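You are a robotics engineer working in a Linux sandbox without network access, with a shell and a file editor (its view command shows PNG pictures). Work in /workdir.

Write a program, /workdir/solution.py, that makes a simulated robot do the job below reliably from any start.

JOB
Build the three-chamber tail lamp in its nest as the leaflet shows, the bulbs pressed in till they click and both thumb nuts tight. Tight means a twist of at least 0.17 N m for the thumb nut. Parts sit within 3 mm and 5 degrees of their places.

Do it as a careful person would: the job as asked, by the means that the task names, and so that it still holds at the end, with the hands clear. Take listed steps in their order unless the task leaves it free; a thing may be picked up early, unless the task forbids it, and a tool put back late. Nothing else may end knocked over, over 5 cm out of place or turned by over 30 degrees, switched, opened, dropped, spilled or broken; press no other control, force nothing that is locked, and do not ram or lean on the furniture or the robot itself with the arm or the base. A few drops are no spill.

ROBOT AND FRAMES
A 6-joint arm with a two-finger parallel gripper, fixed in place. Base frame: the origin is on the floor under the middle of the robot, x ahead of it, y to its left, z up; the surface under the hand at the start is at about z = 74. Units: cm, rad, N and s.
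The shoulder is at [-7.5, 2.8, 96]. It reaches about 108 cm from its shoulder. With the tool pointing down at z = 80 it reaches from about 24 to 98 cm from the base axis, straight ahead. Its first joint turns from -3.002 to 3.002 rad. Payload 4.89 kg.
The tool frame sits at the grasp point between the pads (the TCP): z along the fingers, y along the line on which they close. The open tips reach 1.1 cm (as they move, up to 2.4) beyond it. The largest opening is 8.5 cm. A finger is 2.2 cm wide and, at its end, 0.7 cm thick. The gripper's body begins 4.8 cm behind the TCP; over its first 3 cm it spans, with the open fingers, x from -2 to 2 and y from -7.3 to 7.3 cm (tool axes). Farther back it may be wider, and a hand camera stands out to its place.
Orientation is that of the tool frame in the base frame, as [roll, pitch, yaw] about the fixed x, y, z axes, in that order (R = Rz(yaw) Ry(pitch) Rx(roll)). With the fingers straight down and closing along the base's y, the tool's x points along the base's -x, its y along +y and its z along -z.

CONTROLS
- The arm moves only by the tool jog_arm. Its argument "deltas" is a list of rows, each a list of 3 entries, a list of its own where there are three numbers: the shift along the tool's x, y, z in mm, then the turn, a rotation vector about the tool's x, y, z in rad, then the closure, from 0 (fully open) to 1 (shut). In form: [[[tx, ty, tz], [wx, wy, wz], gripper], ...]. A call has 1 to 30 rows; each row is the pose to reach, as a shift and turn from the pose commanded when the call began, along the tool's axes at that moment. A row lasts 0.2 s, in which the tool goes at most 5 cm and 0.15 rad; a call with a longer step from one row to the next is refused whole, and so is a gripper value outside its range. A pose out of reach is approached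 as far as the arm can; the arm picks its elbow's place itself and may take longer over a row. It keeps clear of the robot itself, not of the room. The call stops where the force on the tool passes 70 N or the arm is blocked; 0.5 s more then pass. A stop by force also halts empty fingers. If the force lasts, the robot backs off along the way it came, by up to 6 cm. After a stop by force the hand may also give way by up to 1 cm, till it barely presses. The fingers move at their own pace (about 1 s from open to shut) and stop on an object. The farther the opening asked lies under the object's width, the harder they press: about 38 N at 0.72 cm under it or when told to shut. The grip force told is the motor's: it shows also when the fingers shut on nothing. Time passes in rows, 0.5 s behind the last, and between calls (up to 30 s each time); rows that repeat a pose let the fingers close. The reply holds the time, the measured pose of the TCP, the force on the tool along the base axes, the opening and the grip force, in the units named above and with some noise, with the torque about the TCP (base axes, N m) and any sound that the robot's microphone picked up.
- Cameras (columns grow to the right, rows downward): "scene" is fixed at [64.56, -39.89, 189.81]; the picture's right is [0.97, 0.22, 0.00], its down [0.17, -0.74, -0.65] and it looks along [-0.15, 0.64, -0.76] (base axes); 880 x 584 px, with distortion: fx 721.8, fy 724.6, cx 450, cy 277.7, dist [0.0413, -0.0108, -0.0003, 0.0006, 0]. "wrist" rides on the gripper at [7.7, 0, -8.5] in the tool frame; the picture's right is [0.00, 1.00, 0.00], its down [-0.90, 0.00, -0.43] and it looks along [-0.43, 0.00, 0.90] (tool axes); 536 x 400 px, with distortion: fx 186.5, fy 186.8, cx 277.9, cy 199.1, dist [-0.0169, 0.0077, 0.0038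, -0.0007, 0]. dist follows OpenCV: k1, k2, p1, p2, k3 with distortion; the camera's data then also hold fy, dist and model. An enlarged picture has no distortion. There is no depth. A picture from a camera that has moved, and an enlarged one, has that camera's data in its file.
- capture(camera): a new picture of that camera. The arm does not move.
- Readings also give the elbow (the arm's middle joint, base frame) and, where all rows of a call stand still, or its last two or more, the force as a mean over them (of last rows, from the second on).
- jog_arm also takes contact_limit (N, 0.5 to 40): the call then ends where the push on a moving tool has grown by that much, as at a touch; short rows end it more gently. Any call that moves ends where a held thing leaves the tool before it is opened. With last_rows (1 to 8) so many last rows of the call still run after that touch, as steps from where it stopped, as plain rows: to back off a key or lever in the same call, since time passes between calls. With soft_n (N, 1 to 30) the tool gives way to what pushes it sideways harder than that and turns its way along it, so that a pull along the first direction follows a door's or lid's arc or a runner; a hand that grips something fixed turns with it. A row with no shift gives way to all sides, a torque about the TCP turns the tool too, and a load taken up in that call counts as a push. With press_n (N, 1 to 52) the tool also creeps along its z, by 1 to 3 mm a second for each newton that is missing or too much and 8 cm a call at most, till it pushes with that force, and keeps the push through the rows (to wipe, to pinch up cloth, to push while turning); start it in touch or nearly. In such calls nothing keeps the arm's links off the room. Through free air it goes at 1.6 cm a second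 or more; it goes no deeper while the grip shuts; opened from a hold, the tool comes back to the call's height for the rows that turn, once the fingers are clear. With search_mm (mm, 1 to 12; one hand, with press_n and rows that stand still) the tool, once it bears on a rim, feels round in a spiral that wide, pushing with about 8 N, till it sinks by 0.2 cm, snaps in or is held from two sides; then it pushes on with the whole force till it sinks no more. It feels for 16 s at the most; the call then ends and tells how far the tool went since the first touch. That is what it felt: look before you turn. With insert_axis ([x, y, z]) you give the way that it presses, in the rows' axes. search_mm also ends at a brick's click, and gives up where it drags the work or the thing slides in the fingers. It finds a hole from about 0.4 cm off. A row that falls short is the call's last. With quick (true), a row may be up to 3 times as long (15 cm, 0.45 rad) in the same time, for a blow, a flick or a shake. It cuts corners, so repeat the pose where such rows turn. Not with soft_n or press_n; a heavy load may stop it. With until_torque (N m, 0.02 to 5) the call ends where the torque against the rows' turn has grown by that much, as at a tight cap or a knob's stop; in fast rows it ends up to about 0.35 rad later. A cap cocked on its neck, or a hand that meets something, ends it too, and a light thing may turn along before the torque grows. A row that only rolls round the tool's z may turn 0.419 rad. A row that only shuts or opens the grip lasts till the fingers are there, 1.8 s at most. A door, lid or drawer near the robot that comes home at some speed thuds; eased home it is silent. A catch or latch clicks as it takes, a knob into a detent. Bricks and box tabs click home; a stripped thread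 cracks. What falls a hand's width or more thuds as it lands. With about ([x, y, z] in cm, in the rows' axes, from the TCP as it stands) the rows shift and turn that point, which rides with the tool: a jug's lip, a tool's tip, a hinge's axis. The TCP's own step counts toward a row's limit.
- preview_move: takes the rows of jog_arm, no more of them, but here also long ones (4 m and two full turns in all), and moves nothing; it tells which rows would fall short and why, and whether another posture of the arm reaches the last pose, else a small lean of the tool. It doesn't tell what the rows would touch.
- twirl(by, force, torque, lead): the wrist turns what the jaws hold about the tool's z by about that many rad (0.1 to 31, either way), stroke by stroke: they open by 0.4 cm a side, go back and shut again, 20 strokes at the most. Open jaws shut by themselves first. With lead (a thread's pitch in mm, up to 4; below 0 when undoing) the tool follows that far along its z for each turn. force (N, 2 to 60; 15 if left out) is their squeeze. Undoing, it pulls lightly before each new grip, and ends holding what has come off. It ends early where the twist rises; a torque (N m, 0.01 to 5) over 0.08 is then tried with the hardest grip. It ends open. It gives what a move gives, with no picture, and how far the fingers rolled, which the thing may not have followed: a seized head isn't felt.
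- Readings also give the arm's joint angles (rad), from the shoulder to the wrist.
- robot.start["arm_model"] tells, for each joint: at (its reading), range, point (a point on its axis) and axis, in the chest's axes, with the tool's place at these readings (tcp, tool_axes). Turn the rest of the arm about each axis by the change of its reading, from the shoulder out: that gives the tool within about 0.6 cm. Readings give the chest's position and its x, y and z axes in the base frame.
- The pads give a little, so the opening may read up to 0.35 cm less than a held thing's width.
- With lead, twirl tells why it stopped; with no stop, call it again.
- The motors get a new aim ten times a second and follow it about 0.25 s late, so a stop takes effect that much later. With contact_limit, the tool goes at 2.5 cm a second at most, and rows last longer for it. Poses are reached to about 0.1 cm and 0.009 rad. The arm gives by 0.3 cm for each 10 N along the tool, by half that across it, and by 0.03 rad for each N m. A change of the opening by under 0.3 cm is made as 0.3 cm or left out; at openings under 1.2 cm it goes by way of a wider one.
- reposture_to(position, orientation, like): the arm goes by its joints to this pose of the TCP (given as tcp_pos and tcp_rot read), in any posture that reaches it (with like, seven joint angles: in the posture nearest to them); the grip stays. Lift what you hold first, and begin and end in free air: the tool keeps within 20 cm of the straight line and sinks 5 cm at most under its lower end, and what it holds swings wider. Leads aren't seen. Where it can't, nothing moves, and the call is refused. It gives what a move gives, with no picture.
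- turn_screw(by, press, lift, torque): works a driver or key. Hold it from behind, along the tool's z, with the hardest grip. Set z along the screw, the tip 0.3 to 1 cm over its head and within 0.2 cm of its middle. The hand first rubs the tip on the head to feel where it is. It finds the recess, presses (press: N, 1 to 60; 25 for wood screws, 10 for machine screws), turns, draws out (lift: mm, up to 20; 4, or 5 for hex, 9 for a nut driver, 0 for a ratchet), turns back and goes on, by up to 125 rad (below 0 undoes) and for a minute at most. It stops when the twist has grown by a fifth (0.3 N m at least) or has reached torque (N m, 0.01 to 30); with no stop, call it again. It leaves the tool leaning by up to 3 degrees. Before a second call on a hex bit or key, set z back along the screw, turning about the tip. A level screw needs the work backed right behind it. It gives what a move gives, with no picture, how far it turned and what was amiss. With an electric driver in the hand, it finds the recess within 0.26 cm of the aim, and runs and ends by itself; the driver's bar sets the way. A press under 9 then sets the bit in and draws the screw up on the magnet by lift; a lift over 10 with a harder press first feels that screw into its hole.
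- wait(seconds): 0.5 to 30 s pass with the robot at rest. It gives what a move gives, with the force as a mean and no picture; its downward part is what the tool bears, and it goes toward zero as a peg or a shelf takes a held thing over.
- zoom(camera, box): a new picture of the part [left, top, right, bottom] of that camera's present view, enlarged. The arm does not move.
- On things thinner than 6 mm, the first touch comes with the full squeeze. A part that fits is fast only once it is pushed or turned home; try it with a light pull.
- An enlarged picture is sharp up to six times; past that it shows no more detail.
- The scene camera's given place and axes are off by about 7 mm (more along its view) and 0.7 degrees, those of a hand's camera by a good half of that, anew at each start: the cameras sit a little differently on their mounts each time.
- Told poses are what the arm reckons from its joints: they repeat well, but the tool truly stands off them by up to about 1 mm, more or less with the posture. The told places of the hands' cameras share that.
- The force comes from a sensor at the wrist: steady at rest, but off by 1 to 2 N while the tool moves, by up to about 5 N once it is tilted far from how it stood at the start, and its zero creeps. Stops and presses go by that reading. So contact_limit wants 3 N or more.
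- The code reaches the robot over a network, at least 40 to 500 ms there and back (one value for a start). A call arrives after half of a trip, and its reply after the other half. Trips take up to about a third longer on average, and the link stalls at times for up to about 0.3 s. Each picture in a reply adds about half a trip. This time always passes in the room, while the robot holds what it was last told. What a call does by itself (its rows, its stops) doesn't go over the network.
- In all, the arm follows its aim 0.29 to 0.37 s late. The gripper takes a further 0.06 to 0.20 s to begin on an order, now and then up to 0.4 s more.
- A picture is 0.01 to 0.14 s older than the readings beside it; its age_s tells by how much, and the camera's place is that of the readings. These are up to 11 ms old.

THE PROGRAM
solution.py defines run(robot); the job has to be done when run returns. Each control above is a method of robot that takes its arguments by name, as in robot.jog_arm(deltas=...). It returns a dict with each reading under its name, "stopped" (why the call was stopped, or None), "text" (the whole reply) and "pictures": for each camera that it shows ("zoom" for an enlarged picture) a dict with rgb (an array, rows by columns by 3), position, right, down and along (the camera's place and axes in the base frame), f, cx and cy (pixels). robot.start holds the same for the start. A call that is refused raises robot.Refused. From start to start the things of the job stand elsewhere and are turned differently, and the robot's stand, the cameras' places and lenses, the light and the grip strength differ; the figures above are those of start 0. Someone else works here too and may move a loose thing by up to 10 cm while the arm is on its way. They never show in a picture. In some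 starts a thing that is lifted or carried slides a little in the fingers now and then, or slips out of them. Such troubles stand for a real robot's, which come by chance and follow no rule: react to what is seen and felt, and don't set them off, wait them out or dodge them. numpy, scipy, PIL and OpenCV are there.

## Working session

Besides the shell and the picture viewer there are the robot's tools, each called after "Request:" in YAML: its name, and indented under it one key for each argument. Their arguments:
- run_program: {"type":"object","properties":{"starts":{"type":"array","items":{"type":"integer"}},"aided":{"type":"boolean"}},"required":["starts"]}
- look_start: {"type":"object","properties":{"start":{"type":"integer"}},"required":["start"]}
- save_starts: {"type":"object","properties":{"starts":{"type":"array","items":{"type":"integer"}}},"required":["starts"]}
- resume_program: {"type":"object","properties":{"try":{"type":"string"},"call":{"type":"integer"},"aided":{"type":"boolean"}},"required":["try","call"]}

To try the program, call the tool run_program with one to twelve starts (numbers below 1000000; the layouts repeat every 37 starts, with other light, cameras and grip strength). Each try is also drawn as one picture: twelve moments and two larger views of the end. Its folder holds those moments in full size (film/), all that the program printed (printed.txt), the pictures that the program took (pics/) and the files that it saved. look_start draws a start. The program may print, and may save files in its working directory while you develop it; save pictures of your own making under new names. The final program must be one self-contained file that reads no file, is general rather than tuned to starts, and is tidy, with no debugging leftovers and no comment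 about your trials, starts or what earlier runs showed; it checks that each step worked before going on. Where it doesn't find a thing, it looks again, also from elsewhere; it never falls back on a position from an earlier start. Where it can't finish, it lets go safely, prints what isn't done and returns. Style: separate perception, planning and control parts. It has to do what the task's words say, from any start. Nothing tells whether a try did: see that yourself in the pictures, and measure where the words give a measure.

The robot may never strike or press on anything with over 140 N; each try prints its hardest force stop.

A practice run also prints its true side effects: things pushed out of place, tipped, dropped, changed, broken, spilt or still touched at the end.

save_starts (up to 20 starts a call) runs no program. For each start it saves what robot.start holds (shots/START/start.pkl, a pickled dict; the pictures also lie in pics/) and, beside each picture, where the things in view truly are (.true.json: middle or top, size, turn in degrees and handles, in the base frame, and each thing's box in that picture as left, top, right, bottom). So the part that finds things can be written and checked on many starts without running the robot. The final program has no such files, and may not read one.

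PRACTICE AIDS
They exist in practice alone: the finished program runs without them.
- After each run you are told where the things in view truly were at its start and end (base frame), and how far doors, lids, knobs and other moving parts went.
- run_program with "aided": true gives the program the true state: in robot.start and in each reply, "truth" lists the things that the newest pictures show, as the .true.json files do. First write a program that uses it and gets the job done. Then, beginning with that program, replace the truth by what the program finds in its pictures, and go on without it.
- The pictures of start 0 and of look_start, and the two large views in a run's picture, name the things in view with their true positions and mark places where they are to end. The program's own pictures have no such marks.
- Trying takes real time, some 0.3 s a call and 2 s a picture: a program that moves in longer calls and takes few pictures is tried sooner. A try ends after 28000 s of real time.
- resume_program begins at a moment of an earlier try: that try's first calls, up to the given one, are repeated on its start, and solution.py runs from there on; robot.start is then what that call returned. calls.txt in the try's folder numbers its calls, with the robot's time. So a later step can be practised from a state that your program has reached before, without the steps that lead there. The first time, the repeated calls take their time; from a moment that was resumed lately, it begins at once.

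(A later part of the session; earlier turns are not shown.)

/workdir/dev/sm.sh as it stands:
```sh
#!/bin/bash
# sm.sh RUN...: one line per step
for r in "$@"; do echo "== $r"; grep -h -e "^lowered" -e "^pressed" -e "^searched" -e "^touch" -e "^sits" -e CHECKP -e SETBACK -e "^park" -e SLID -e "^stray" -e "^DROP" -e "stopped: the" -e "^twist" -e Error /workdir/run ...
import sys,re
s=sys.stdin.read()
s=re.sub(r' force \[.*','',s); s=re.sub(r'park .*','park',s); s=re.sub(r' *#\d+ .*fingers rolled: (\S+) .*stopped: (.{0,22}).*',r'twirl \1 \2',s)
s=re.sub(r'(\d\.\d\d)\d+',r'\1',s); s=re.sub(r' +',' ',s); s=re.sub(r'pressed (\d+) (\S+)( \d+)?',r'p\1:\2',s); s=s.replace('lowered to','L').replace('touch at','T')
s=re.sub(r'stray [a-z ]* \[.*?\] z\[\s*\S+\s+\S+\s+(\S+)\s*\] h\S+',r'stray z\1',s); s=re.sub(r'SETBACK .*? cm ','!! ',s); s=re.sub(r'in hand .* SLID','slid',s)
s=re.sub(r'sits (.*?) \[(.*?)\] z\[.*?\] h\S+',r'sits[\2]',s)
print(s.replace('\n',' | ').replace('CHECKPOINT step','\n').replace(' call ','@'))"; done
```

Request:
run_program:
  starts: [0,5,7,8,9,10,11,12]
  aided: true

```text
start 0: the program ran to its end; ended at 1432 s after 560 calls; force stops 0; side effects: none; picture: runs/028_start0/film.png
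truly, at the start (base frame, cm): triple reflector middle [25.4, 60.1, 74.8], turned 36.0 degrees; lamp gasket middle [24.3, 76.6, 75.6], turned 49.0 degrees; lamp bezel middle [60.6, 34.6, 75.8], turned 48.0 degrees; orange lens middle [68.2, 22.3, 75.8], turned -57.0 degrees; red lens middle [74.7, 13.7, 75.8], turned 30.0 degrees; white lens middle [76.1, 34.8, 75.8], turned -4.0 degrees; orange wedge bulb middle [38.3, 70.0, 75.0], turned -113.0 degrees; clear wedge bulb middle [34.8, 67.8, 75.0], turned -140.0 degrees; clear wedge bulb middle [13.9, 94.2, 75.0], turned -173.0 degrees; thumb nut middle [82.1, 52.3, 74.8], turned 0.0 degrees; thumb nut middle [75.7, 44.5, 74.8], turned 40.0 degrees; yellow parts rest middle [24.3, 76.6, 74.7], turned -41.0 degrees; bulb rack middle [18.0, 83.8, 75.0], turned -45.0 degrees
truly, at the end (base frame, cm): lamp gasket middle [45.2, 52.4, 77.4], turned -45.0 degrees; lamp bezel middle [45.2, 52.5, 78.3], turned -45.0 degrees; orange lens middle [41.0, 56.7, 79.4], turned -28.0 degrees; red lens middle [45.2, 52.4, 79.4], turned 30.0 degrees; white lens middle [49.5, 48.2, 79.4], turned -14.0 degrees; thumb nut middle [53.6, 44.0, 79.6], turned -25.0 degrees; thumb nut middle [36.9, 60.7, 79.6], turned 36.0 degrees; lamp housing middle [45.3, 52.4, 77.5], turned -45.0 degrees; blue parts rest middle [60.6, 34.6, 74.7], turned -42.0 degrees; leaflet middle [65.5, 76.4, 87.3], turned -39.0 degrees
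gasket at +0 cm: the move was stopped: stopped in row 3: the held thing left the tool; the commanded pose is now the measured one

start 5: the program ran to its end; ended at 718 s after 379 calls; force stops 0; side effects: none; picture: runs/028_start5/film.png
truly, at the start (base frame, cm): triple reflector middle [30.1, 49.9, 74.8], turned 105.0 degrees; lamp gasket middle [20.7, 67.0, 75.6], turned 72.0 degrees; lamp bezel middle [56.6, 27.5, 75.8], turned 73.0 degrees; orange lens middle [65.3, 46.8, 75.8], turned -72.0 degrees; red lens middle [79.7, 29.4, 75.8], turned 40.0 degrees; white lens middle [46.8, 38.4, 75.8], turned 73.0 degrees; orange wedge bulb middle [5.0, 79.3, 75.3], turned 115.0 degrees; clear wedge bulb middle [30.4, 89.0, 75.0], turned -178.0 degrees; clear wedge bulb middle [44.2, 66.2, 75.0], turned -170.0 degrees; thumb nut middle [72.8, 15.4, 74.8], turned -53.0 degrees; thumb nut middle [68.6, 11.8, 74.8], turned -16.0 degrees; lamp housing middle [45.3, 52.3, 77.5], turned -45.0 degrees; blue parts rest middle [56.6, 27.5, 74.7], turned -17.0 degrees
truly, at the end (base frame, cm): triple reflector middle [45.2, 52.3, 77.7], turned -45.0 degrees; lamp gasket middle [20.7, 67.0, 75.6], turned 72.0 degrees; lamp bezel middle [56.6, 27.5, 75.8], turned 73.0 degrees; orange lens middle [65.3, 46.8, 75.8], turned -72.0 degrees; red lens middle [79.7, 29.4, 75.8], turned 40.0 degrees; white lens middle [46.8, 38.4, 75.8], turned 73.0 degrees; orange wedge bulb middle [41.0, 56.6, 78.7], turned -47.0 degrees; clear wedge bulb middle [49.8, 48.2, 78.9], turned -57.0 degrees; clear wedge bulb middle [45.2, 52.4, 78.7], turned -45.0 degrees; lamp housing middle [45.2, 52.4, 77.5], turned -45.0 degrees; yellow parts rest middle [20.7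, 67.0, 74.7], turned -18.0 degrees; bulb rack middle [12.6, 79.5, 75.0], turned -61.0 degrees; blue parts rest middle [56.6, 27.5, 74.7], turned -17.0 degrees
clear bulb at +6 cm: it does not go into its seat
clear bulb at +6 cm: it has slipped out of the fingers
Stopped at clear bulb: it is not to be seen on the bench. Not done: clear bulb at +6 cm, gasket at +0 cm, orange lens at -6 cm, red lens at +0 cm, white lens at +6 cm, bezel at +0 cm, nut at -12 cm, nut at +12 cm.

start 7: the program ran to its end; ended at 1266 s after 644 calls; force stops 0; side effects: none; picture: runs/028_start7/film.png
truly, at the start (base frame, cm): triple reflector middle [23.0, 46.4, 74.8], turned 132.0 degrees; lamp gasket middle [22.4, 66.8, 75.6], turned 40.0 degrees; lamp bezel middle [60.2, 31.3, 75.8], turned 33.0 degrees; orange lens middle [34.8, 37.8, 75.8], turned -147.0 degrees; red lens middle [60.9, 13.9, 75.8], turned 16.0 degrees; white lens middle [78.5, 20.1, 75.8], turned -36.0 degrees; orange wedge bulb middle [43.4, 65.5, 75.0], turned 134.0 degrees; clear wedge bulb middle [35.8, 62.9, 75.0], turned -32.0 degrees; clear wedge bulb middle [28.8, 86.2, 75.0], turned 149.0 degrees; thumb nut middle [66.1, 7.1, 74.8], turned 127.0 degrees; thumb nut middle [70.2, 23.5, 74.8], turned 126.0 degrees; lamp housing middle [45.2, 45.3, 77.5], turned -45.0 degrees; blue parts rest middle [60.2, 31.3, 74.7], turned -57.0 degrees; leaflet middle [65.4, 67.7, 87.3], turned -48.0 degrees
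truly, at the end (base frame, cm): triple reflector middle [45.3, 45.2, 77.7], turned -45.0 degrees; lamp gasket middle [44.6, 49.4, 78.3], turned -41.0 degrees; lamp bezel middle [60.2, 31.3, 75.8], turned 33.0 degrees; orange lens middle [34.8, 37.8, 75.8], turned -147.0 degrees; red lens middle [60.9, 13.9, 75.8], turned 16.0 degrees; white lens middle [78.5, 20.1, 75.8], turned -36.0 degrees; orange wedge bulb middle [41.0, 49.5, 78.7], turned -45.0 degrees; clear wedge bulb middle [45.2, 45.2, 78.7], turned 135.0 degrees; clear wedge bulb middle [49.5, 41.0, 78.7], turned -46.0 degrees; thumb nut middle [70.2, 23.5, 74.8], turned 126.0 degrees; lamp housing middle [45.2, 45.2, 77.5], turned -45.0 degrees; leaflet middle [65.4, 67.7, 87.3], turned -48.0 degrees; yellow parts rest middle [22.4, 66.8, 74.7], turned -50.0 degrees; blue parts rest middle [60.2, 31.3, 74.7], turned -57.0 degrees; bulb rack middle [18.0, 76.7, 75.0], turned -45.0 degrees
gasket at +0 cm: the move was stopped: stopped in row 17: the held thing left the tool; the commanded pose is now the measured one
gasket at +0 cm: it is no longer where it was seen
gasket at +0 cm: it is no longer where it was seen
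gasket at +0 cm: there is no clear way
gasket at +0 cm: it is no longer where it was seen
gasket at +0 cm: there is no clear way
gasket at +0 cm: it is no longer where it was seen
gasket at +0 cm: it is no longer where it was seen
Stopped at gasket at +0 cm: every try has failed. Not done: gasket at +0 cm, orange lens at -6 cm, red lens at +0 cm, white lens at +6 cm, bezel at +0 cm, nut at -12 cm, nut at +12 cm.

start 8: the program ran to its end; ended at 1335 s after 536 calls; force stops 0; side effects: none; picture: runs/028_start8/film.png
truly, at the start (base frame, cm): triple reflector middle [34.6, 34.2, 74.8], turned 45.0 degrees; lamp gasket middle [16.2, 63.2, 75.6], turned 68.0 degrees; lamp bezel middle [58.7, 30.8, 75.8], turned 48.0 degrees; orange lens middle [38.3, 26.0, 75.8], turned -61.0 degrees; red lens middle [45.6, 62.4, 75.8], turned -145.0 degrees; white lens middle [70.9, 29.0, 75.8], turned 136.0 degrees; orange wedge bulb middle [22.4, 53.8, 75.0], turned -44.0 degrees; clear wedge bulb middle [5.4, 71.3, 75.0], turned -141.0 degrees; clear wedge bulb middle [38.8, 65.3, 75.0], turned -166.0 degrees; thumb nut middle [62.2, 17.3, 74.8], turned -39.0 degrees; thumb nut middle [62.6, 45.8, 74.8], turned -108.0 degrees; blue parts rest middle [58.7, 30.8, 74.7], turned -42.0 degrees
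truly, at the end (base frame, cm): lamp gasket middle [41.8, 48.8, 77.4], turned -45.0 degrees; lamp bezel middle [41.8, 48.8, 78.3], turned -45.0 degrees; orange lens middle [37.5, 53.0, 79.4], turned -49.0 degrees; red lens middle [41.7, 48.8, 79.4], turned 172.0 degrees; white lens middle [45.9, 44.6, 79.4], turned 116.0 degrees; thumb nut middle [50.1, 40.5, 79.6], turned -19.0 degrees; thumb nut middle [33.4, 57.1, 79.6], turned -104.0 degrees; lamp housing middle [41.8, 48.8, 77.5], turned -45.0 degrees; blue parts rest middle [58.7, 30.8, 74.7], turned -42.0 degrees; leaflet middle [66.7, 69.4, 87.3], turned -54.0 degrees
orange lens at -6 cm: it is no longer where it was seen

start 9: the program ran to its end; ended at 1409 s after 553 calls; force stops 0; side effects: none; picture: runs/028_start9/film.png
truly, at the start (base frame, cm): triple reflector middle [34.8, 40.1, 74.8], turned -29.0 degrees; lamp gasket middle [21.3, 65.6, 75.6], turned 64.0 degrees; lamp bezel middle [61.2, 24.2, 75.8], turned 44.0 degrees; orange lens middle [73.9, 17.9, 75.8], turned -117.0 degrees; red lens middle [49.0, 27.0, 75.8], turned -47.0 degrees; white lens middle [85.3, 38.8, 75.8], turned -37.0 degrees; orange wedge bulb middle [26.6, 84.9, 75.0], turned -42.0 degrees; clear wedge bulb middle [40.1, 60.9, 75.0], turned -26.0 degrees; clear wedge bulb middle [13.9, 85.8, 75.0], turned 121.0 degrees; thumb nut middle [76.5, 37.9, 74.8], turned 64.0 degrees; thumb nut middle [58.9, 43.3, 74.8], turned -57.0 degrees; blue parts rest middle [61.2, 24.2, 74.7], turned -46.0 degrees; lamp housing middle [45.3, 45.3, 77.5], turned -45.0 degrees
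truly, at the end (base frame, cm): lamp gasket middle [45.3, 45.2, 77.4], turned -45.0 degrees; lamp bezel middle [45.3, 45.3, 78.3], turned -45.0 degrees; orange lens middle [41.0, 49.5, 79.4], turned -74.0 degrees; red lens middle [45.3, 45.3, 79.4], turned -58.0 degrees; white lens middle [49.6, 41.1, 79.4], turned -56.0 degrees; thumb nut middle [53.7, 36.9, 79.6], turned 54.0 degrees; thumb nut middle [37.0, 53.6, 79.6], turned -44.0 degrees; lamp housing middle [45.3, 45.3, 77.5], turned -45.0 degrees; blue parts rest middle [61.2, 24.2, 74.7], turned -46.0 degrees; leaflet middle [58.5, 74.5, 87.3], turned -45.0 degrees
clear bulb at +6 cm: it does not go into its seat
red lens at +0 cm: it is no longer where it was seen
bezel at +0 cm: it does not go into its seat

start 10: the program ran to its end; ended at 1319 s after 537 calls; force stops 0; side effects: none; picture: runs/028_start10/film.png
truly, at the start (base frame, cm): triple reflector middle [29.0, 67.9, 74.8], turned 45.0 degrees; lamp gasket middle [21.6, 74.4, 75.6], turned 42.0 degrees; lamp bezel middle [62.5, 36.5, 75.8], turned 46.0 degrees; orange lens middle [75.9, 23.8, 75.8], turned -80.0 degrees; red lens middle [66.6, 11.4, 75.8], turned 52.0 degrees; white lens middle [65.1, 22.1, 75.8], turned -130.0 degrees; orange wedge bulb middle [36.0, 76.5, 75.0], turned -21.0 degrees; clear wedge bulb middle [23.9, 58.6, 75.0], turned 61.0 degrees; clear wedge bulb middle [29.4, 50.9, 75.0], turned 156.0 degrees; thumb nut middle [79.8, 33.7, 74.8], turned 160.0 degrees; thumb nut middle [55.8, 20.7, 74.8], turned 74.0 degrees; lamp housing middle [45.3, 52.3, 77.5], turned -45.0 degrees; blue parts rest middle [62.5, 36.5, 74.7], turned -44.0 degrees
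truly, at the end (base frame, cm): lamp gasket middle [45.3, 52.3, 77.4], turned -45.0 degrees; lamp bezel middle [45.3, 52.4, 78.3], turned -45.0 degrees; orange lens middle [41.1, 56.6, 79.4], turned -55.0 degrees; red lens middle [45.3, 52.3, 79.4], turned 53.0 degrees; white lens middle [49.6, 48.1, 79.4], turned -126.0 degrees; thumb nut middle [53.7, 44.0, 79.6], turned 167.0 degrees; thumb nut middle [37.0, 60.7, 79.6], turned 110.0 degrees; lamp housing middle [45.3, 52.3, 77.5], turned -45.0 degrees; blue parts rest middle [62.5, 36.5, 74.7], turned -44.0 degrees; leaflet middle [68.8, 68.8, 87.3], turned -37.0 degrees
white lens at +6 cm: it is no longer where it was seen

start 11: the program ran to its end; ended at 1464 s after 562 calls; force stops 0; side effects: none; picture: runs/028_start11/film.png
truly, at the start (base frame, cm): triple reflector middle [56.9, -21.9, 74.8], turned -26.0 degrees; lamp gasket middle [68.6, -15.2, 75.6], turned -38.0 degrees; lamp bezel middle [24.1, -51.9, 75.8], turned -42.0 degrees; orange lens middle [8.9, -66.7, 75.8], turned 59.0 degrees; red lens middle [28.4, -76.8, 75.8], turned 47.0 degrees; white lens middle [37.5, -26.2, 75.8], turned -62.0 degrees; orange wedge bulb middle [66.4, -36.1, 75.0], turned 83.0 degrees; clear wedge bulb middle [50.5, -23.6, 75.0], turned -76.0 degrees; clear wedge bulb middle [85.6, -22.1, 75.0], turned 165.0 degrees; thumb nut middle [40.3, -54.4, 74.8], turned 103.0 degrees; thumb nut middle [24.5, -84.2, 74.8], turned -99.0 degrees; blue parts rest middle [24.1, -51.9, 74.7], turned -132.0 degrees; lamp housing middle [45.3, -38.2, 77.5], turned -135.0 degrees
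truly, at the end (base frame, cm): lamp gasket middle [45.2, -38.2, 77.4], turned -135.0 degrees; lamp bezel middle [45.3, -38.2, 78.3], turned -135.0 degrees; orange lens middle [49.4, -34.0, 79.4], turned 107.0 degrees; red lens middle [45.2, -38.2, 79.4], turned 49.0 degrees; white lens middle [41.0, -42.5, 79.4], turned -97.0 degrees; thumb nut middle [53.6, -29.8, 79.6], turned 87.0 degrees; thumb nut middle [36.9, -46.6, 79.6], turned -87.0 degrees; lamp housing middle [45.3, -38.2, 77.5], turned -135.0 degrees; blue parts rest middle [24.1, -51.9, 74.7], turned -132.0 degrees; leaflet middle [60.3, -64.7, 87.3], turned -131.0 degrees
nut at +12 cm: the robot refused: row 1 steps farther than a row can; nothing moved

start 12: the program ran to its end; ended at 253 s after 176 calls; force stops 0; side effects: none; picture: runs/028_start12/film.png
truly, at the start (base frame, cm): triple reflector middle [40.3, 53.1, 74.8], turned -42.0 degrees; lamp gasket middle [23.3, 70.1, 75.6], turned 17.0 degrees; lamp bezel middle [66.8, 40.2, 75.8], turned 41.0 degrees; orange lens middle [64.9, 51.9, 75.8], turned -40.0 degrees; red lens middle [77.5, 30.8, 75.8], turned 10.0 degrees; white lens middle [65.7, 23.8, 75.8], turned -169.0 degrees; orange wedge bulb middle [12.3, 84.2, 75.0], turned 162.0 degrees; clear wedge bulb middle [37.3, 70.8, 75.0], turned 164.0 degrees; clear wedge bulb middle [34.8, 92.1, 75.0], turned 146.0 degrees; thumb nut middle [75.0, 19.5, 74.8], turned 54.0 degrees; thumb nut middle [83.4, 37.1, 74.8], turned 69.0 degrees
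truly, at the end (base frame, cm): triple reflector middle [48.7, 55.8, 77.7], turned 135.0 degrees; lamp gasket middle [23.3, 70.1, 75.6], turned 17.0 degrees; lamp bezel middle [66.8, 40.2, 75.8], turned 41.0 degrees; orange lens middle [64.9, 51.9, 75.8], turned -40.0 degrees; red lens middle [77.5, 30.8, 75.8], turned 10.0 degrees; white lens middle [65.7, 23.8, 75.8], turned -169.0 degrees; orange wedge bulb middle [12.3, 84.2, 75.0], turned 162.0 degrees; clear wedge bulb middle [37.3, 70.8, 75.0], turned 164.0 degrees; clear wedge bulb middle [34.8, 92.1, 75.0], turned 146.0 degrees; thumb nut middle [75.0, 19.5, 74.8], turned 54.0 degrees; thumb nut middle [83.4, 37.1, 74.8], turned 69.0 degrees; lamp housing middle [48.8, 55.9, 77.5], turned -45.0 degrees; blue parts rest middle [66.8, 40.2, 74.7], turned -49.0 degrees; leaflet middle [75.0, 73.1, 87.3], turned -37.0 degrees; yellow parts rest middle [23.3, 70.1, 74.7], turned -73.0 degrees
Stopped at orange bulb: it is not to be seen on the bench. Not done: orange bulb at -6 cm, clear bulb at +0 cm, clear bulb at +6 cm, gasket at +0 cm, orange lens at -6 cm, red lens at +0 cm, white lens at +6 cm, bezel at +0 cm, nut at -12 cm, nut at +12 cm.
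```

```bash
cd /workdir; dev/sm.sh 028_start{0,5,7,8,9,10,11,12} | cut -c1-600
```

```text
== 028_start0

 0@38 | L 0.04 | sits[-0.06 0.03 0.11] 0.78 0.18 | 
 1@63 | park | L 0.03 | L 0.27 | T 0.12 | p12:0.08 | p22:0.03 | p32:-0.04 | 
 2@122 | park | L 0.00 | L 0.25 | T 0.12 | p12:0.08 | p22:0.03 | p32:-0.04 | 
 3@184 | slid | L 0.28 | T 0.13 | p12:0.06 | p22:0.03 | p32:-0.04 | 
 4@227 | L 1.24 | p12:1.01 | p20:0.10 | T 0.15 | p15:0.00 | !! the move was stopped: stopped in row 3: the held thing left the tool; the commanded pose is now the measured one | T 0.06 | p15:0.01 | sits[-0.02 0.00 -0.02] 0.77 0.07 | 
 5@276 | slid | L -0.02 | sits[-0.00 0.05 0.06] 0.8 0.11 | 
 6@302 | slid | L -0.04 | sits[0.01 0.01 0.02] 0.84 0.03 | 
 7@326 | L 0.07 | sits[0.02 0.05 0.06] 0.77 0.15 | 
 8@350 | L 1.63 | L 0.00 | sits[-0.03 0.03 -0.06] 0.72 0.18 | 
 9@377 | L 0.57 | T 0.62 | twirl 0.0 the twist at the wrist | T 0.00 | 
 10@444 | park | L -0.05 | L 0.54 | T 0.63 | twirl 6.10 the twist at the wrist | T 0.00 | 
 11@530 | T 0.04 | twirl 0.34 the twist at the wrist | T 0.01 | 
 12@558 | 
== 028_start5

 0@38 | L 0.08 | sits[ 0.10 -0.13 0.05] 0.71 0.22 | 
 1@63 | stray z-0.42 0.78 | park | L -0.04 | L 0.63 | searched 0.08 [0.07 0.03] | T 0.07 | p12:0.03 | p22:-0.06 | 
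 2@131 | slid | park | L 0.01 | L 0.51 | searched -0.01 [-0.02 -0.13] | T 0.09 | p12:0.06 | p22:0.00 | p32:-0.05 | 
 3@195 | slid | L 0.70 | searched 0.72 [-0.32 0.08] | !! it does not go into its seat | !! it has slipped out of the fingers | stray z0.65 0.57 | stray z0.65 0.0 | stray z1. 0.0 | stray z1. 0.0 | stray z0.65 0.55 | stray z0.65 0.0 | stray z1. 0.0 | stray z0.65 0.55 | stray z0.65 0.0 | stray z1. 0.0 | stray z1. 0.0 | stray z0.64 0.54 | stray z0.64 0.0 | stray z0.10 0.6 | stray z0.10 0.0 | 
 99@377 | 
== 028_start7

 0@38 | L 0.03 | sits[-0.00 -0.04 0.08] 0.79 0.13 | 
 1@63 | L 0.51 | searched 0.06 [-0.23 0.14] | T 0.11 | p12:0.06 | p22:0.02 | p32:-0.02 | 
 2@103 | L 0.51 | searched 0.07 [0.18 0.04] | T 0.11 | p12:0.08 | p22:0.06 | p32:-0.03 | 
 3@150 | L 0.60 | searched 0.12 [-0.11 0.04] | T 0.10 | p12:0.08 | p22:-0.02 | 
 4@194 | !! the move was stopped: stopped in row 17: the held thing left the tool; the commanded pose is now the measured one | stray z0.97 0.89 | stray z0.14 0.46 | stray z0.57 0.58 | stray z-0.56 0.61 | stray z-0.58 0.73 | stray z0.62 0.53 | !! it is no longer where it was seen | stray z0.62 0.0 | stray z0.56 0.47 | stray z0.56 0.0 | stray z0.54 0.54 | stray z-0.58 0.54 | stray z0.56 0.59 | stray z-0.58 0.5 | stray z0.55 0.58 | stray z0.62 0.58 | !! it is no longer where it was seen | stray z0.57 0.64 | !! there is no clear way | stray z0.57 0.0 | stray z0.56 0.47 | stray z0.56 0.0 | stray z
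 99@641 | 
== 028_start8

 0@38 | stray z0.14 0.21 | L 0.03 | sits[ 0.12 -0.03 0.11 ] 0.78 0.2 | 
 1@74 | slid | L 0.27 | T 0.15 | p12:0.11 | p22:0.07 | p32:0.00 | 
 2@115 | park | L 0.00 | L 0.28 | T 0.15 | p12:0.12 | p22:0.11 | p32:0.06 | p42:-0.01 | 
 3@178 | slid | L 0.78 | searched 0.11 [-0.19 -0.08] | T 0.15 | p12:0.13 | p22:0.08 | p32:-0.00 | 
 4@222 | L 1.24 | p12:1.06 | p20:0.61 | p16:-0.07 | T 0.11 | p15:0.07 | sits[ 0.14 -0.00 -0.00] 0.77 0.14 | 
 5@261 | !! it is no longer where it was seen | L 0.02 | sits[0.02 0.06 0.06] 0.79 0.14 | 
 6@297 | L 0.06 | sits[0.04 0.02 0.03] 0.78 0.13 | 
 7@324 | slid | L -0.00 | sits[0.01 0.09 0.09] 0.76 0.19 | 
 8@349 | slid | L 2.71 | searched 0.03 [-0.11 -0.14] | L 0.00 | sits[ 0.02 -0.00 -0.04] 0.74 0.08 | 
 9@378 | L 1.00 | searched 0.56 [-0.05 -0.06] | T 0.66 | twirl 0.0 the twist at the wrist | T 0.08 | 
 10@444 | L 0.99 | searched 0.52 [ 0.04 -0.06] | T 0.66 | twirl 0.14 the twist at the wrist | T 0.06 | 
 11@510 | T 0.08 | twirl 0.08 the twist at the wrist | T 0.06 | 
 12@534 | 
== 028_start9

 0@38 | L 0.01 | sits[0.03 0.04 0.08] 0.75 0.16 | 
 1@62 | park | L 0.01 | L 0.30 | T 0.08 | p12:0.04 | p22:0.01 | p32:-0.06 | 
 2@123 | park | L -0.00 | L 0.31 | T 0.07 | p12:0.03 | p22:-0.05 | 
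 3@181 | slid | L 0.67 | searched 0.55 [-0.08 0.06] | !! it does not go into its seat | L 0.57 | searched 0.05 [-0.20 0.08 ] | T 0.09 | p12:0.05 | p22:0.00 | p32:-0.07 | 
 4@228 | L 1.20 | p12:0.87 | p20:-0.00 | T 0.05 | p15:0.01 | sits[-0.00 0.01 -0.01] 0.81 0.08 | 
 5@263 | slid | L 0.01 | sits[-0.05 -0.02 0.02 ] 0.84 0.09 | 
 6@290 | !! it is no longer where it was seen | L 0.01 | sits[-0.07 0.03 0.03] 0.82 0.09 | 
 7@327 | L 0.04 | sits[-0.03 0.08 0.09 ] 0.79 0.19 | 
 8@353 | L 2.66 | searched 1.97 [-0.04 -0.01] | !! it does not go into its seat | L 1.56 | L -0.02 | sits[-0.03 0.04 -0.04] 0.71 0.15 | 
 9@387 | L 0.59 | T 0.59 | twirl 0.14 the twist at the wrist | T -0.01 | 
 10@454 | L 0.99 | searched 0.55 [0.06 0.06] | T 0.58 | twirl 0.0 the twist at the wrist | T 0.01 | 
 11@525 | T -0.01 | twirl 0.0 the twist at the wrist | T -0.00 | 
 12@551 | 
== 028_start10

 0@38 | slid | L 0.04 | sits[-0.04 0.04 0.06] 0.78 0.14 | 
 1@62 | park | slid | L 0.00 | L 0.29 | T 0.10 | p12:0.06 | p22:-0.04 | 
 2@120 | park | slid | L -0.01 | L 0.24 | T 0.11 | p12:0.02 | p22:-0.05 | 
 3@180 | L 0.60 | searched 0.12 [0.04 0.07] | T 0.09 | p12:0.06 | p22:0.02 | p32:-0.00 | p42:-0.08 | 
 4@220 | L 1.24 | p12:0.78 | p20:0.73 | p16:-0.00 | T 0.03 | p15:-0.00 | sits[-0.08 -0.05 -0.06] 0.78 0.17 | 
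 5@260 | slid | L -0.01 | sits[ 0.04 -0.01 0.01] 0.83 0.07 | 
 6@287 | L 0.03 | sits[-0.03 -0.00 -0.01 ] 0.81 0.05 | 
 7@312 | !! it is no longer where it was seen | L 0.05 | sits[0.06 0.03 0.03] 0.78 0.12 | 
 8@347 | L 2.62 | searched -0.02 [ 0.04 -0.15] | L -0.01 | sits[-0.06 0.07 -0.02] 0.71 0.14 | 
 9@373 | L 1.03 | searched 0.57 [-0.02 0.07] | T 0.59 | twirl 0.15 the twist at the wrist | T 0.01 | 
 10@441 | L 1.05 | searched 0.52 [ 0.02 -0.02] | T 0.60 | twirl 0.01 the twist at the wrist | T -0.00 | 
 11@510 | T 0.01 | twirl 0.0 the twist at the wrist | T 0.00 | 
 12@535 | 
== 028_start11

 0@38 | stray z1. 0.0 | stray z1. 0.7 | stray z1. 0.77 | L 0.24 | searched -0.00 [ 0.19 -0.00] | sits[ 0.06 -0.07 0.04] 0.75 0.14 | 
 1@99 | L 0.30 | T 0.12 | p12:0.09 | p22:0.07 | p32:0.03 | p42:-0.03 | 
 2@141 | stray z0.01 0.78 | park | L 0.08 | L 0.74 | searched 0.07 [-0.06 0.05] | T 0.15 | p12:0.10 | p22:-0.00 | 
 3@210 | L 0.31 | T 0.12 | p12:0.08 | p22:0.07 | p32:-0.02 | 
 4@253 | L 1.25 | p12:0.98 | p20:0.01 | T 0.05 | p15:0.02 | sits[-0.01 -0.08 -0.01] 0.74 0.17 | 
 5@290 | slid | L -0.01 | sits[0.03 0.02 0.08] 0.84 0.19 | 
 6@316 | slid | L -0.04 | sits[ 0.02 -0.07 0.03] 0.81 0.09 | 
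 7@342 | slid | L -0.02 | sits[ 0.03 -0.03 0.07] 0.74 0.14 | 
 8@368 | L 2.67 | searched 0.00 [ 0.12 -0.02] | L -0.00 | sits[-0.01 -0.01 -0.07] 0.7 0.1 | 
 9@394 | L 0.55 | T 0.62 | twirl 0.14 the twist at the wrist | T 0.04 | 
 10@465 | L 0.56 | T 0.65 | !! the robot refused: row 1 steps farther than a row can; nothing moved | T 0.43 | twirl 5.58 the twist at the wrist | T 0.05 | 
 11@534 | T 0.03 | twirl 0.50 the twist at the wrist | T 0.04 | 
 12@559 | 
== 028_start12

 0@38 | stray z1. 0.75 | L 0.17 | sits[0.01 0.10 0.1 ] 0.79 0.17 | 
 1@71 | stray z1. 0.0 | stray z1. 0.0 | stray z1. 0.0 | stray z1. 0.0 | stray z1. 0.0 | stray z1. 0.0 | 
 99@174 | 
```

```bash
cd /workdir && grep -v -E "jog_a|TRUTH" runs/028_start12/log.txt | cut -c1-260 | head -120; ls runs/028_start12/pics | head -100 | tr '\n' ' '
```

```text
   leaflet score 0.7423372811889648 [ 8.444 21.533  0.133]
   calib view [49.168 55.908 74.966] z[-0.005 -0.003  1.   ] h-44.71 0.92
   calib view [48.743 55.402 74.975] z[-0.012  0.011  1.   ] h-44.74 0.98
   calib view [49.044 55.639 75.223] z[0.011 0.021 1.   ] h-44.94 0.9
   calib view [49.166 55.895 74.979] z[-0.009 -0.     1.   ] h-44.83 0.95
   calib view [49.076 56.074 75.21 ] z[0.006 0.008 1.   ] h-44.76 0.84
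   calib view [48.719 56.394 74.996] z[ 0.004 -0.003  1.   ] h-44.74 0.95
mount [ 0.318 -0.28  -0.182] [ 0.001 -0.     0.005] [48.673 55.899 75.041] z[0. 0. 1.] h-44.97 0.9101783811334244
   leaflet score 0.6704144361162185 [ 7.691 21.477  0.141]
    sighting gasket [67.037 40.79  75.438] z[-0.001  0.     1.   ] h41.20 0.89 0.56
    sighting gasket [23.179 70.183 75.48 ] z[-0.002 -0.     1.   ] h17.47 0.86 0.87
    sighting bezel [66.759 40.249 75.439] z[ 0. -0.  1.] h41.35 0.99 0.88
    sighting bezel [23.428 70.407 75.476] z[0.001 0.001 1.   ] h17.17 0.75 0.44
    sighting reflector [40.156 52.923 74.034] z[-0. -0.  1.] h-39.69 0.87 0.51
    sighting reflector [23.266 70.141 74.07 ] z[0.001 0.    1.   ] h17.26 0.47 0.4
    sighting rack [21.375 87.379 74.048] z[-0. -0.  1.] h45.14 0.97 0.72
    sighting rack [39.289 54.342 74.043] z[-0.  0.  1.] h-40.33 0.44 0.24
    sighting orange lens [64.886 51.93  74.065] z[-0. -0.  1.] h-44.86 0.82 0.7
    sighting red lens [77.434 30.883 74.043] z[-0.001 -0.     1.   ] h-43.97 0.71 0.78
    sighting white lens [65.585 23.897 74.045] z[-0. -0.  1.] h-45.69 1.0 0.72
    sighting nut [83.34  37.207 74.039] z[-0. -0.  1.] h-38.24 0.86 0.99
    sighting nut [74.914 19.547 74.045] z[ 0. -0.  1.] h-41.60 0.85 0.99
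    sighting orange bulb [11.999 83.888 75.012] z[-0.436 -0.897 -0.07 ] h-16.87 0.43 0.98
    sighting clear bulb [34.401 91.887 75.02 ] z[-0.663 -0.747 -0.047] h-35.80 0.96 0.96
    sighting clear bulb [37.119 70.494 75.003] z[-0.243 -0.97  -0.003] h-13.69 0.94 0.78
    sighting clear bulb [11.999 83.887 75.012] z[-0.437 -0.897 -0.07 ] h-17.25 0.62 0.98
   refresh: new [('bezel', array([66.8, 40.2, 75.4]), 0.88), ('gasket', array([23.2, 70.2, 75.5]), 0.87), ('rack', array([21.4, 87.4, 74. ]), 0.72), ('reflector', array([40.2, 52.9, 74. ]), 0.51), ('white lens', array([65.6, 23.9, 74. ]), 0.72), ('orange lens'
  #38 t54.5 wait0 {'seconds': 0.5} [54.83, 45.19, 96.37] F [0.3, 1.7, 0.0] T [-0.23, 0.05, -0.08] w 8.5 0.0 mean force: [0.18, 1.61, -0.05]
CHECKPOINT step 0 call 38
    check reflector 0.53 0.07
   refresh: new [] 6 clutter
located reflector [40.283 53.169 74.03 ] z[-0. -0.  1.] h-40.66 0.67
  > ov001_locate_reflector.jpg
      guess [40.22  53.125 74.231] z[-0.02  -0.017  1.   ] h-41.44 support 0.75 misfit 0.11 gap 0.10 merit 0.61
      guess [40.222 53.123 74.233] z[-0.02  -0.018  1.   ] h138.56 support 0.75 misfit 0.12 gap 0.11 merit 0.60
      guess [40.222 53.123 74.233] z[-0.02  -0.018  1.   ] h-41.44 support 0.75 misfit 0.11 gap 0.11 merit 0.61
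      guess [40.222 53.123 74.233] z[-0.02  -0.018  1.   ] h138.56 support 0.75 misfit 0.12 gap 0.11 merit 0.60
      guess [40.221 53.125 74.232] z[-0.02  -0.018  1.   ] h-41.44 support 0.75 misfit 0.11 gap 0.10 merit 0.61
      guess [40.219 53.127 74.231] z[-0.02  -0.017  1.   ] h138.56 support 0.75 misfit 0.12 gap 0.10 merit 0.61
      guess [40.403 52.936 74.792] z[-0.129 -0.065  0.989] h138.35 support 0.46 misfit 0.17 gap 0.03 merit 0.29
      guess [40.174 53.126 74.916] z[-0.139  0.008  0.99 ] h138.31 support 0.51 misfit 0.17 gap -0.18 merit 0.28
stray reflector [40.22  53.125 74.231] z[-0.02  -0.017  1.   ] h-41.44 0.75
  > ov002_stray_reflector.jpg
    check clear bulb 0.95 0.01
   refresh: new [] 6 clutter
pick reflector [35.325 57.345 77.101] z[ 0.169 -0.114 -0.979] h-41.75 open 4.5 final True cost 1.5
pre-grasp [40.199 53.15  74.204] z[-0.019 -0.018  1.   ] h-41.70 0.84 moved [-0.021  0.024 -0.027]
  > ov003_pre_reflector.jpg
   held steady 0.79 [0.166 0.042 0.008] [-0.     0.004  0.006]
   held loose 0.72 [0.008 0.006 0.288] [ 0.002 -0.02   0.006]
in hand reflector 0.79 
  > ov004_held_reflector.jpg
   held steady 0.72 [0.037 0.035 0.004] [ 0.    -0.002 -0.008]
   held loose 0.78 [-0.011  0.031  0.114] [ 0.003 -0.016 -0.007]
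in hand reflector 0.72 
  > ov005_held_reflector.jpg
lowered to 0.177 force [0.3 0.  0.2] [0.02, 0.07, 0.02]
sits reflector [0.01  0.107 0.1  ] z[-0.     0.004  1.   ] h-0.12 0.79 0.17
  > ov006_sits.jpg
  #71 t117.2 wait0 {'seconds': 0.5} [54.77, 45.26, 96.45] F [0.2, 1.5, -0.5] T [-0.17, 0.02, -0.08] w 8.5 0.0 mean force: [0.09, 1.4, -0.55]
CHECKPOINT step 1 call 71
   leaflet score 0.6626770355319977 [ 7.691 21.477  0.135]
    check bezel 0.86 0.02
    check gasket 0.88 0.01
    check rack 0.74 0.02
    check white lens 0.78 0.04
    check orange lens 0.76 0.07
    check red lens 0.86 0.03
    check clear bulb 0.96 0.03
    check nut 0.99 0.04
    check nut 0.98 0.02
    check clear bulb 0.76 0.01
    check clear bulb 0.91 0.01
   refresh: new [] 5 clutter
stray orange bulb [48.673 55.899 77.041] z[0. 0. 1.] h-44.97 0.0
  > ov007_stray_orange_bulb.jpg
stray orange bulb [48.673 55.899 75.541] z[0. 0. 1.] h0.00 0.0
  > ov008_stray_orange_bulb.jpg
   leaflet score 0.7609707138633728 [ 7.691 21.399  0.133]
    check bezel 0.81 0.12
    check gasket 1.0 0.03
    check rack 0.76 0.05
    check white lens 0.78 0.03
    check orange lens 0.75 0.16
    check red lens 0.84 0.17
    check clear bulb 0.95 0.06
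    check nut 0.97 0.02
    check nut 0.94 0.06
    check clear bulb 0.77 0.03
    check clear bulb 0.98 0.06
   refresh: new [] 3 clutter
stray orange bulb [48.673 55.899 77.041] z[0. 0. 1.] h-44.97 0.0
  > ov009_stray_orange_bulb.jpg
stray orange bulb [48.673 55.899 75.541] z[0. 0. 1.] h0.00 0.0
  > ov010_stray_orange_bulb.jpg
   leaflet score 0.6706338979816437 [ 7.691 21.477  0.133]
    check bezel 0.89 0.02
    check gasket 0.88 0.01
    check rack 0.71 0.04
    check white lens 0.75 0.04
    check orange lens 0.75 0.07
    check red lens 0.85 0.04
    check clear bulb 0.97 0.05
    check nut 0.99 0.02
    check nut 0.99 0.02
    check clear bulb 0.74 0.01
    check clear bulb 0.96 0.03
   refresh: new [] 6 clutter
stray orange bulb [48.673 55.899 77.041] z[0. 0. 1.] h-44.97 0.0
  > ov011_stray_orange_bulb.jpg
stray orange bulb [48.673 55.899 75.541] z[0. 0. 1.] h0.00 0.0
  > ov012_stray_orange_bulb.jpg
  #174 t251.0 wait0 {'seconds': 0.5} [52.55, 49.51, 97.69] F [-0.1, 0.2, 0.1] T [-0.03, -0.05, 0.01] w 8.5 0.0 mean force: [-0.02, 0.17, 0.19]
CHECKPOINT step 99 call 174
000_scene.json 000_scene.png 000_wrist.json 000_wrist.png 003_wrist.json 003_wrist.png 004_zoom.json 004_zoom.png 006_zoom.json 006_zoom.png 009_zoom.json 009_zoom.png 011_zoom.json 011_zoom.png 014_zoom.json 014_zoom.png 016_zoom.json 016_zoom.png 019_zoom.json 019_zoom.png 020_zoom.json 020_zoom.png 022_zoom.json 022_zoom.png 023_zoom.json 023_zoom.png 026_zoom.json 026_zoom.png 027_zoom.json 027_zoom.png 029_zoom.json 029_zoom.png 030_zoom.json 030_zoom.png 033_zoom.json 033_zoom.png 034_zoom.json 034_zoom.png 036_zoom.json 036_zoom.png 037_zoom.json 037_zoom.png 040_zoom.json 040_zoom.png 042_zoom.json 042_zoom.png 044_zoom.json 044_zoom.png 048_zoom.json 048_zoom.png 049_zoom.json 049_zoom.png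 052_zoom.json 052_zoom.png 054_zoom.json 054_zoom.png 057_zoom.json 057_zoom.png 059_zoom.json 059_zoom.png 064_zoom.json 064_zoom.png 070_zoom.json 070_zoom.png 074_zoom.json 074_zoom.png 082_zoom.json 082_zoom.png 084_zoom.json 084_zoom.png 086_zoom.json 086_zoom.png 090_zoom.json 090_zoom.png 091_zoom.json 091_zoom.png 094_zoom.json 094_zoom.png 095_zoom.json 095_zoom.png 097_zoom.json 097_zoom.png 098_zoom.json 098_zoom.png 100_zoom.json 100_zoom.png 101_zoom.json 101_zoom.png 104_zoom.json 104_zoom.png 105_zoom.json 105_zoom.png 107_zoom.json 107_zoom.png 108_zoom.json 108_zoom.png 111_zoom.json 111_zoom.png 113_zoom.json 113_zoom.png 
```

```bash
cd /workdir && cat dev/mont.py; R=runs/028_start12/pics; python3 dev/mont.py dev/v.png 2 400 $R/019_zoom.png $R/020_zoom.png $R/022_zoom.png $R/023_zoom.png
```

```text
import sys,cv2,numpy as np,os
# mont.py out cols height files... : flows pictures into rows of width cols*height*4/3
out,cols,h=sys.argv[1],int(sys.argv[2]),int(sys.argv[3])
W=int(cols*h*1.36); rows=[[]]
for f in sys.argv[4:]:
    im=cv2.imread(f); im=cv2.resize(im,(min(W,int(im.shape[1]*h/im.shape[0])),h),interpolation=cv2.INTER_AREA)
    cv2.putText(im,os.path.basename(f)[:-4],(2,12),0,.45,(0,255,255))
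    if sum(i.shape[1] for i in rows[-1])+im.shape[1]>W: rows.append([])
    rows[-1].append(im)
rows=[np.hstack(r) for r in rows]
cv2.imwrite(out,np.vstack([cv2.copyMakeBorder(r,0,0,0,W-r.shape[1],0) for r in rows]))
```

View /workdir/dev/v.png

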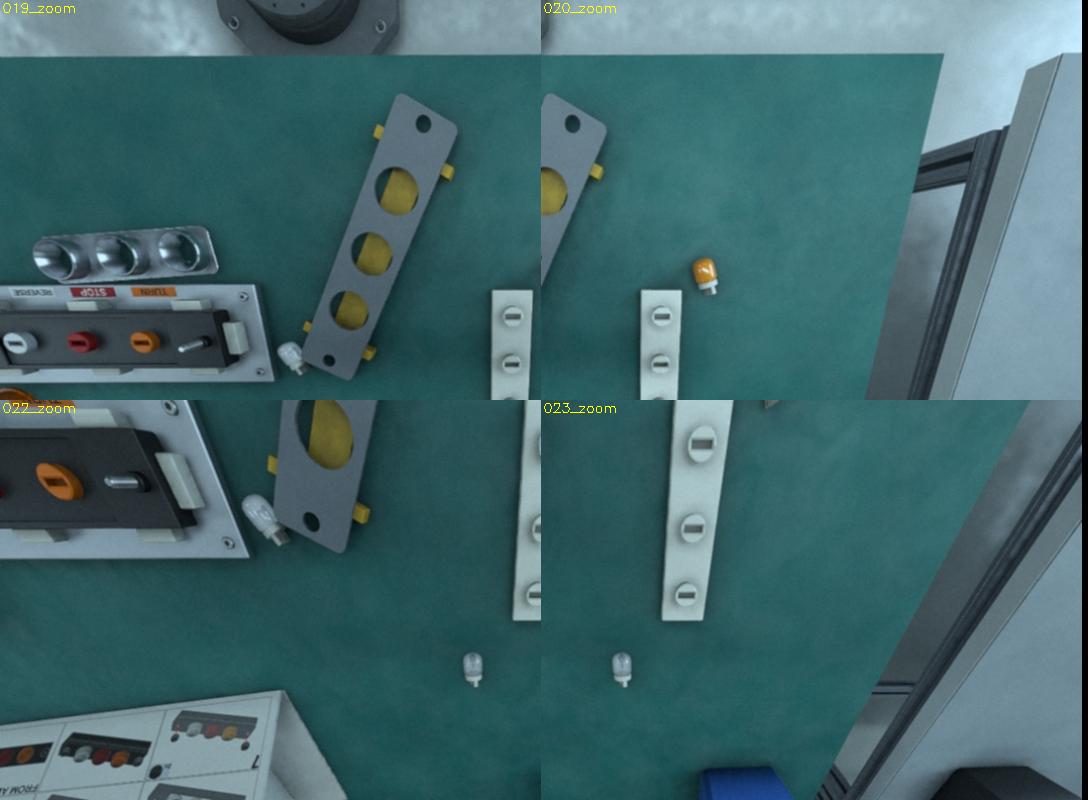

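```bash
cd /workdir && cat src/b_see.py | sed -n 1,110p; cat dev/t7.py; ls -d runs/006_*; cat runs/028_start12/pics/020_zoom.json; ls runs/006_start12
```

```text
# ======================================================================================
# Perception: views and edge fitting
# ======================================================================================

class View:
    """An undistorted picture with the camera's pose; mount corrects the told pose."""

    def __init__(self, picture, mount=None):
        self.rgb = np.ascontiguousarray(picture["rgb"][..., :3])
        self.focal = np.array([picture["f"], picture.get("fy") or picture["f"]], float)
        self.centre = np.array([picture["cx"], picture["cy"]], float) - 0.5
        if picture.get("dist") is not None:
            matrix = np.eye(3)
            matrix[(0, 1), (0, 1)], matrix[:2, 2] = self.focal, self.centre
            self.rgb = cv2.undistort(self.rgb, matrix, np.array(picture["dist"], float))
        self.size = np.array(self.rgb.shape[1::-1])
        axes = np.c_[picture["right"], picture["down"], picture["along"]]
        self.told = make_pose(picture["position"], Rotation.from_matrix(axes).as_matrix())
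        self.pose = self.told if mount is None else self.told @ mount
        self.smooth = cv2.GaussianBlur(self.rgb.astype(np.float32), (0, 0), 0.8)
        self.blockers = []
        self.tool = None

    @property
    def eye(self):
        return self.pose[:3, 3]

    def local(self, points):
        return (points - self.eye) @ self.pose[:3, :3]

    def project(self, points):
        local = self.local(points)
        return local[..., :2] / np.maximum(local[..., 2:], 0.1) * self.focal + self.centre

    def shows(self, points, border=2.0):
        pixels = self.project(points)
        inside = ((pixels >= border) & (pixels <= self.size - 1 - border)).all(-1)
        return inside & (self.local(points)[..., 2] > 1)

    def on_level(self, pixels, z):
        """Where the rays through these pixels meet the level plane at height z."""
        slopes = (np.asarray(pixels, float) - self.centre) / self.focal
        rays = np.concatenate([slopes, np.ones(slopes.shape[:-1] + (1,))], -1) @ self.pose[:3, :3].T
        return self.eye + rays * ((z - self.eye[2]) / np.minimum(rays[..., 2:], -1e-3))

    def sample(self, image, points):
        pixels = self.project(points).astype(np.float32)
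        return cv2.remap(image, pixels[..., 0], pixels[..., 1], cv2.INTER_LINEAR)

    def cover(self, solids):
        """The mask of the pixels that these solids cover."""
        mask = np.zeros(self.rgb.shape[:2], np.uint8)
        for solid in solids:
            corners = solid.corners[self.local(solid.corners)[:, 2] > 0.3]
            if len(corners) > 2:
                pixels = np.clip(self.project(corners), -2e4, 2e4).round().astype(np.int32)
                cv2.fillConvexPoly(mask, cv2.convexHull(pixels), 1)
        return mask > 0


def outline(view, solid, spacing):
    """Points and tangents along the outline of a convex solid, about spacing cm apart."""
    if view.local(solid.corners)[:, 2].min() < 0.3:
        return np.zeros((0, 6))
    order = cv2.convexHull(view.project(solid.corners).astype(np.float32), returnPoints=False)[:, 0]
    corners = solid.corners[order]
    sides = np.roll(corners, -1, 0) - corners
    lengths = np.linalg.norm(np.cross(sides, unit(corners - view.eye)), axis=1) + 1e-9
    ends = np.cumsum(lengths)
    marks = np.arange(0.5, max(12, int(ends[-1] / spacing))) / max(12, int(ends[-1] / spacing)) * ends[-1]
    index = np.searchsorted(ends, marks)
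    share = 1 - (ends[index] - marks) / lengths[index]
    return np.c_[corners[index] + sides[index] * share[:, None], unit(sides[index])]


def visible_edges(view, shape, pose):
    """The model's edges that the view should show: points and tangents in the base frame."""
    solids = [solid.at(pose) for solid in shape.solids]
    bulk = solids if shape.bulk is shape.solids else [solid.at(pose) for solid in shape.bulk]
    samples = [outline(view, solid, np.clip(solid.radius / 14, 0.07, 0.6)) for solid in solids]
    samples = np.vstack(samples)
    for solid in bulk:
        samples = samples[~solid.hides(view.eye, samples[:, :3], -0.02)]
    points, tangents = carry(pose, shape.edges[:, :3]), shape.edges[:, 3:6] @ pose[:3, :3].T
    facing = ((view.eye - points) * np.cross(tangents, pose[:3, 2])).sum(1)
    keep = facing * shape.edges[:, 6] <= 0
    for solid in bulk:
        keep &= ~solid.hides(view.eye, points, -0.02) | (shape.edges[:, 6] > 0)
    samples = np.vstack([samples, np.c_[points, tangents][keep]])
    samples = samples[view.shows(samples[:, :3], 4)]
    for solid in view.blockers:
        samples = samples[~solid.hides(view.eye, samples[:, :3], 0.06)]
    return samples[:, :3], samples[:, 3:]


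class EdgeScan:
    """The picture's contrast across each of the model's edges, within reach cm of them."""

    def __init__(self, view, shape, pose, reach):
        self.view = view
        points, tangents = visible_edges(view, shape, pose)
        self.count = len(points)
        if not self.count:
            return
        self.model_points = carry(inverse(pose), points)
        self.pixels = view.project(points)
        along = unit(view.project(points + 0.01 * tangents) - self.pixels)
        self.normals = np.c_[along[:, 1], -along[:, 0]]
        self.scale = view.focal[0] / np.median(view.local(points)[:, 2])
        self.noise = np.hypot(0.5, 0.008 * self.scale)
import sys,glob,time; sys.path.insert(0,'/workdir/dev')
import sol
from sol import *
if '-v' not in sys.argv: sol.dbg=lambda *a:None
ims=[]
for r in [a for a in sys.argv[1:] if a[0]!='-']:
    d=undump(r+'/survey.pkl'); t0=time.time()
    views=[v for o in d['out'] for v in o[1]]
    n=d['nest']; tz=n.pose[2,3]-1
    l=find_leaflet(views,n.pose,d['leaflet'].pose); print('   leaflet moved',None if l is None else (inverse(d['leaflet'].pose)@l)[:2,3],[carry(inverse(l),t['centre']).round(1) for t in d['truth'] if t['name']=='leaflet' and l is not None]); d['leaflet'].pose=l if l is not None else d['leaflet'].pose
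    o=Overhead(views,n.pose@make_pose((0,5,.5)),(68,38),0.2,n.bulk()+d['leaflet'].bulk())
    things,clutter=find_things(o,tz)
    print(r,round(time.time()-t0,1),'s',len(things),'things',len(clutter),'clutter')
    left=list(things)
    for t in d['truth']:
        k=t['name'].split()[-1]
        if k in('housing','rest','leaflet','bin'): continue
        c=[x for x in left if x.kind==k and (not x.colour or x.colour in t['name']) and flat_distance(x.position,t['centre'])<2]
        if not c: print('   MISSING',t['name'],carry(inverse(n.pose),t['centre']).round(0)); continue
        x=c[0]; left.remove(x)
        mid=carry(x.pose,(0,0,-.45)) if k=='bulb' else x.position
        e=flat_distance(mid,t['centre'])
        if e>.3 or x.support<.65: print('   poor',t['name'],round(e,2),round(x.support,2))
    for x in left: print('   EXTRA',x.name,carry(inverse(n.pose),x.position).round(0),x.support)
    im=np.uint8(np.clip(o.image[...,::-1],0,255)).copy()
    for x in things:
        cv2.drawContours(im,cv2.findContours(np.uint8(o.cover(x.bulk())),0,1)[0],-1,(255,0,255))
    for x in clutter:
        cv2.drawContours(im,cv2.findContours(np.uint8(o.read(o.valid*0+1,o.points)*(x.distance(o.points*(1,1,0)+(0,0,tz+.5))<0.1)),0,1)[0],-1,(0,255,255) if x.corners[:,2].max()<tz+2 else (0,0,255))
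    ims.append(im[::-1])
while len(ims)%2: ims.append(ims[0]*0)
cv2.imwrite('dev/v.png',np.vstack([np.hstack(ims[i:i+2]) for i in range(0,len(ims),2)]))
runs/006_start0
runs/006_start1
runs/006_start13
runs/006_start2
runs/006_start3
runs/006_start4
runs/006_start6
runs/006_start9
{"position": [16.18, 77.09, 107.1], "right": [-0.7068, 0.7074, 0.001], "down": [0.6754, 0.6744, 0.2985], "along": [0.2105, 0.2116, -0.9544], "f": 317.9, "cx": 87.6, "cy": 346.5, "age_s": 0.02}ls: cannot access 'runs/006_start12': No such file or directory
```

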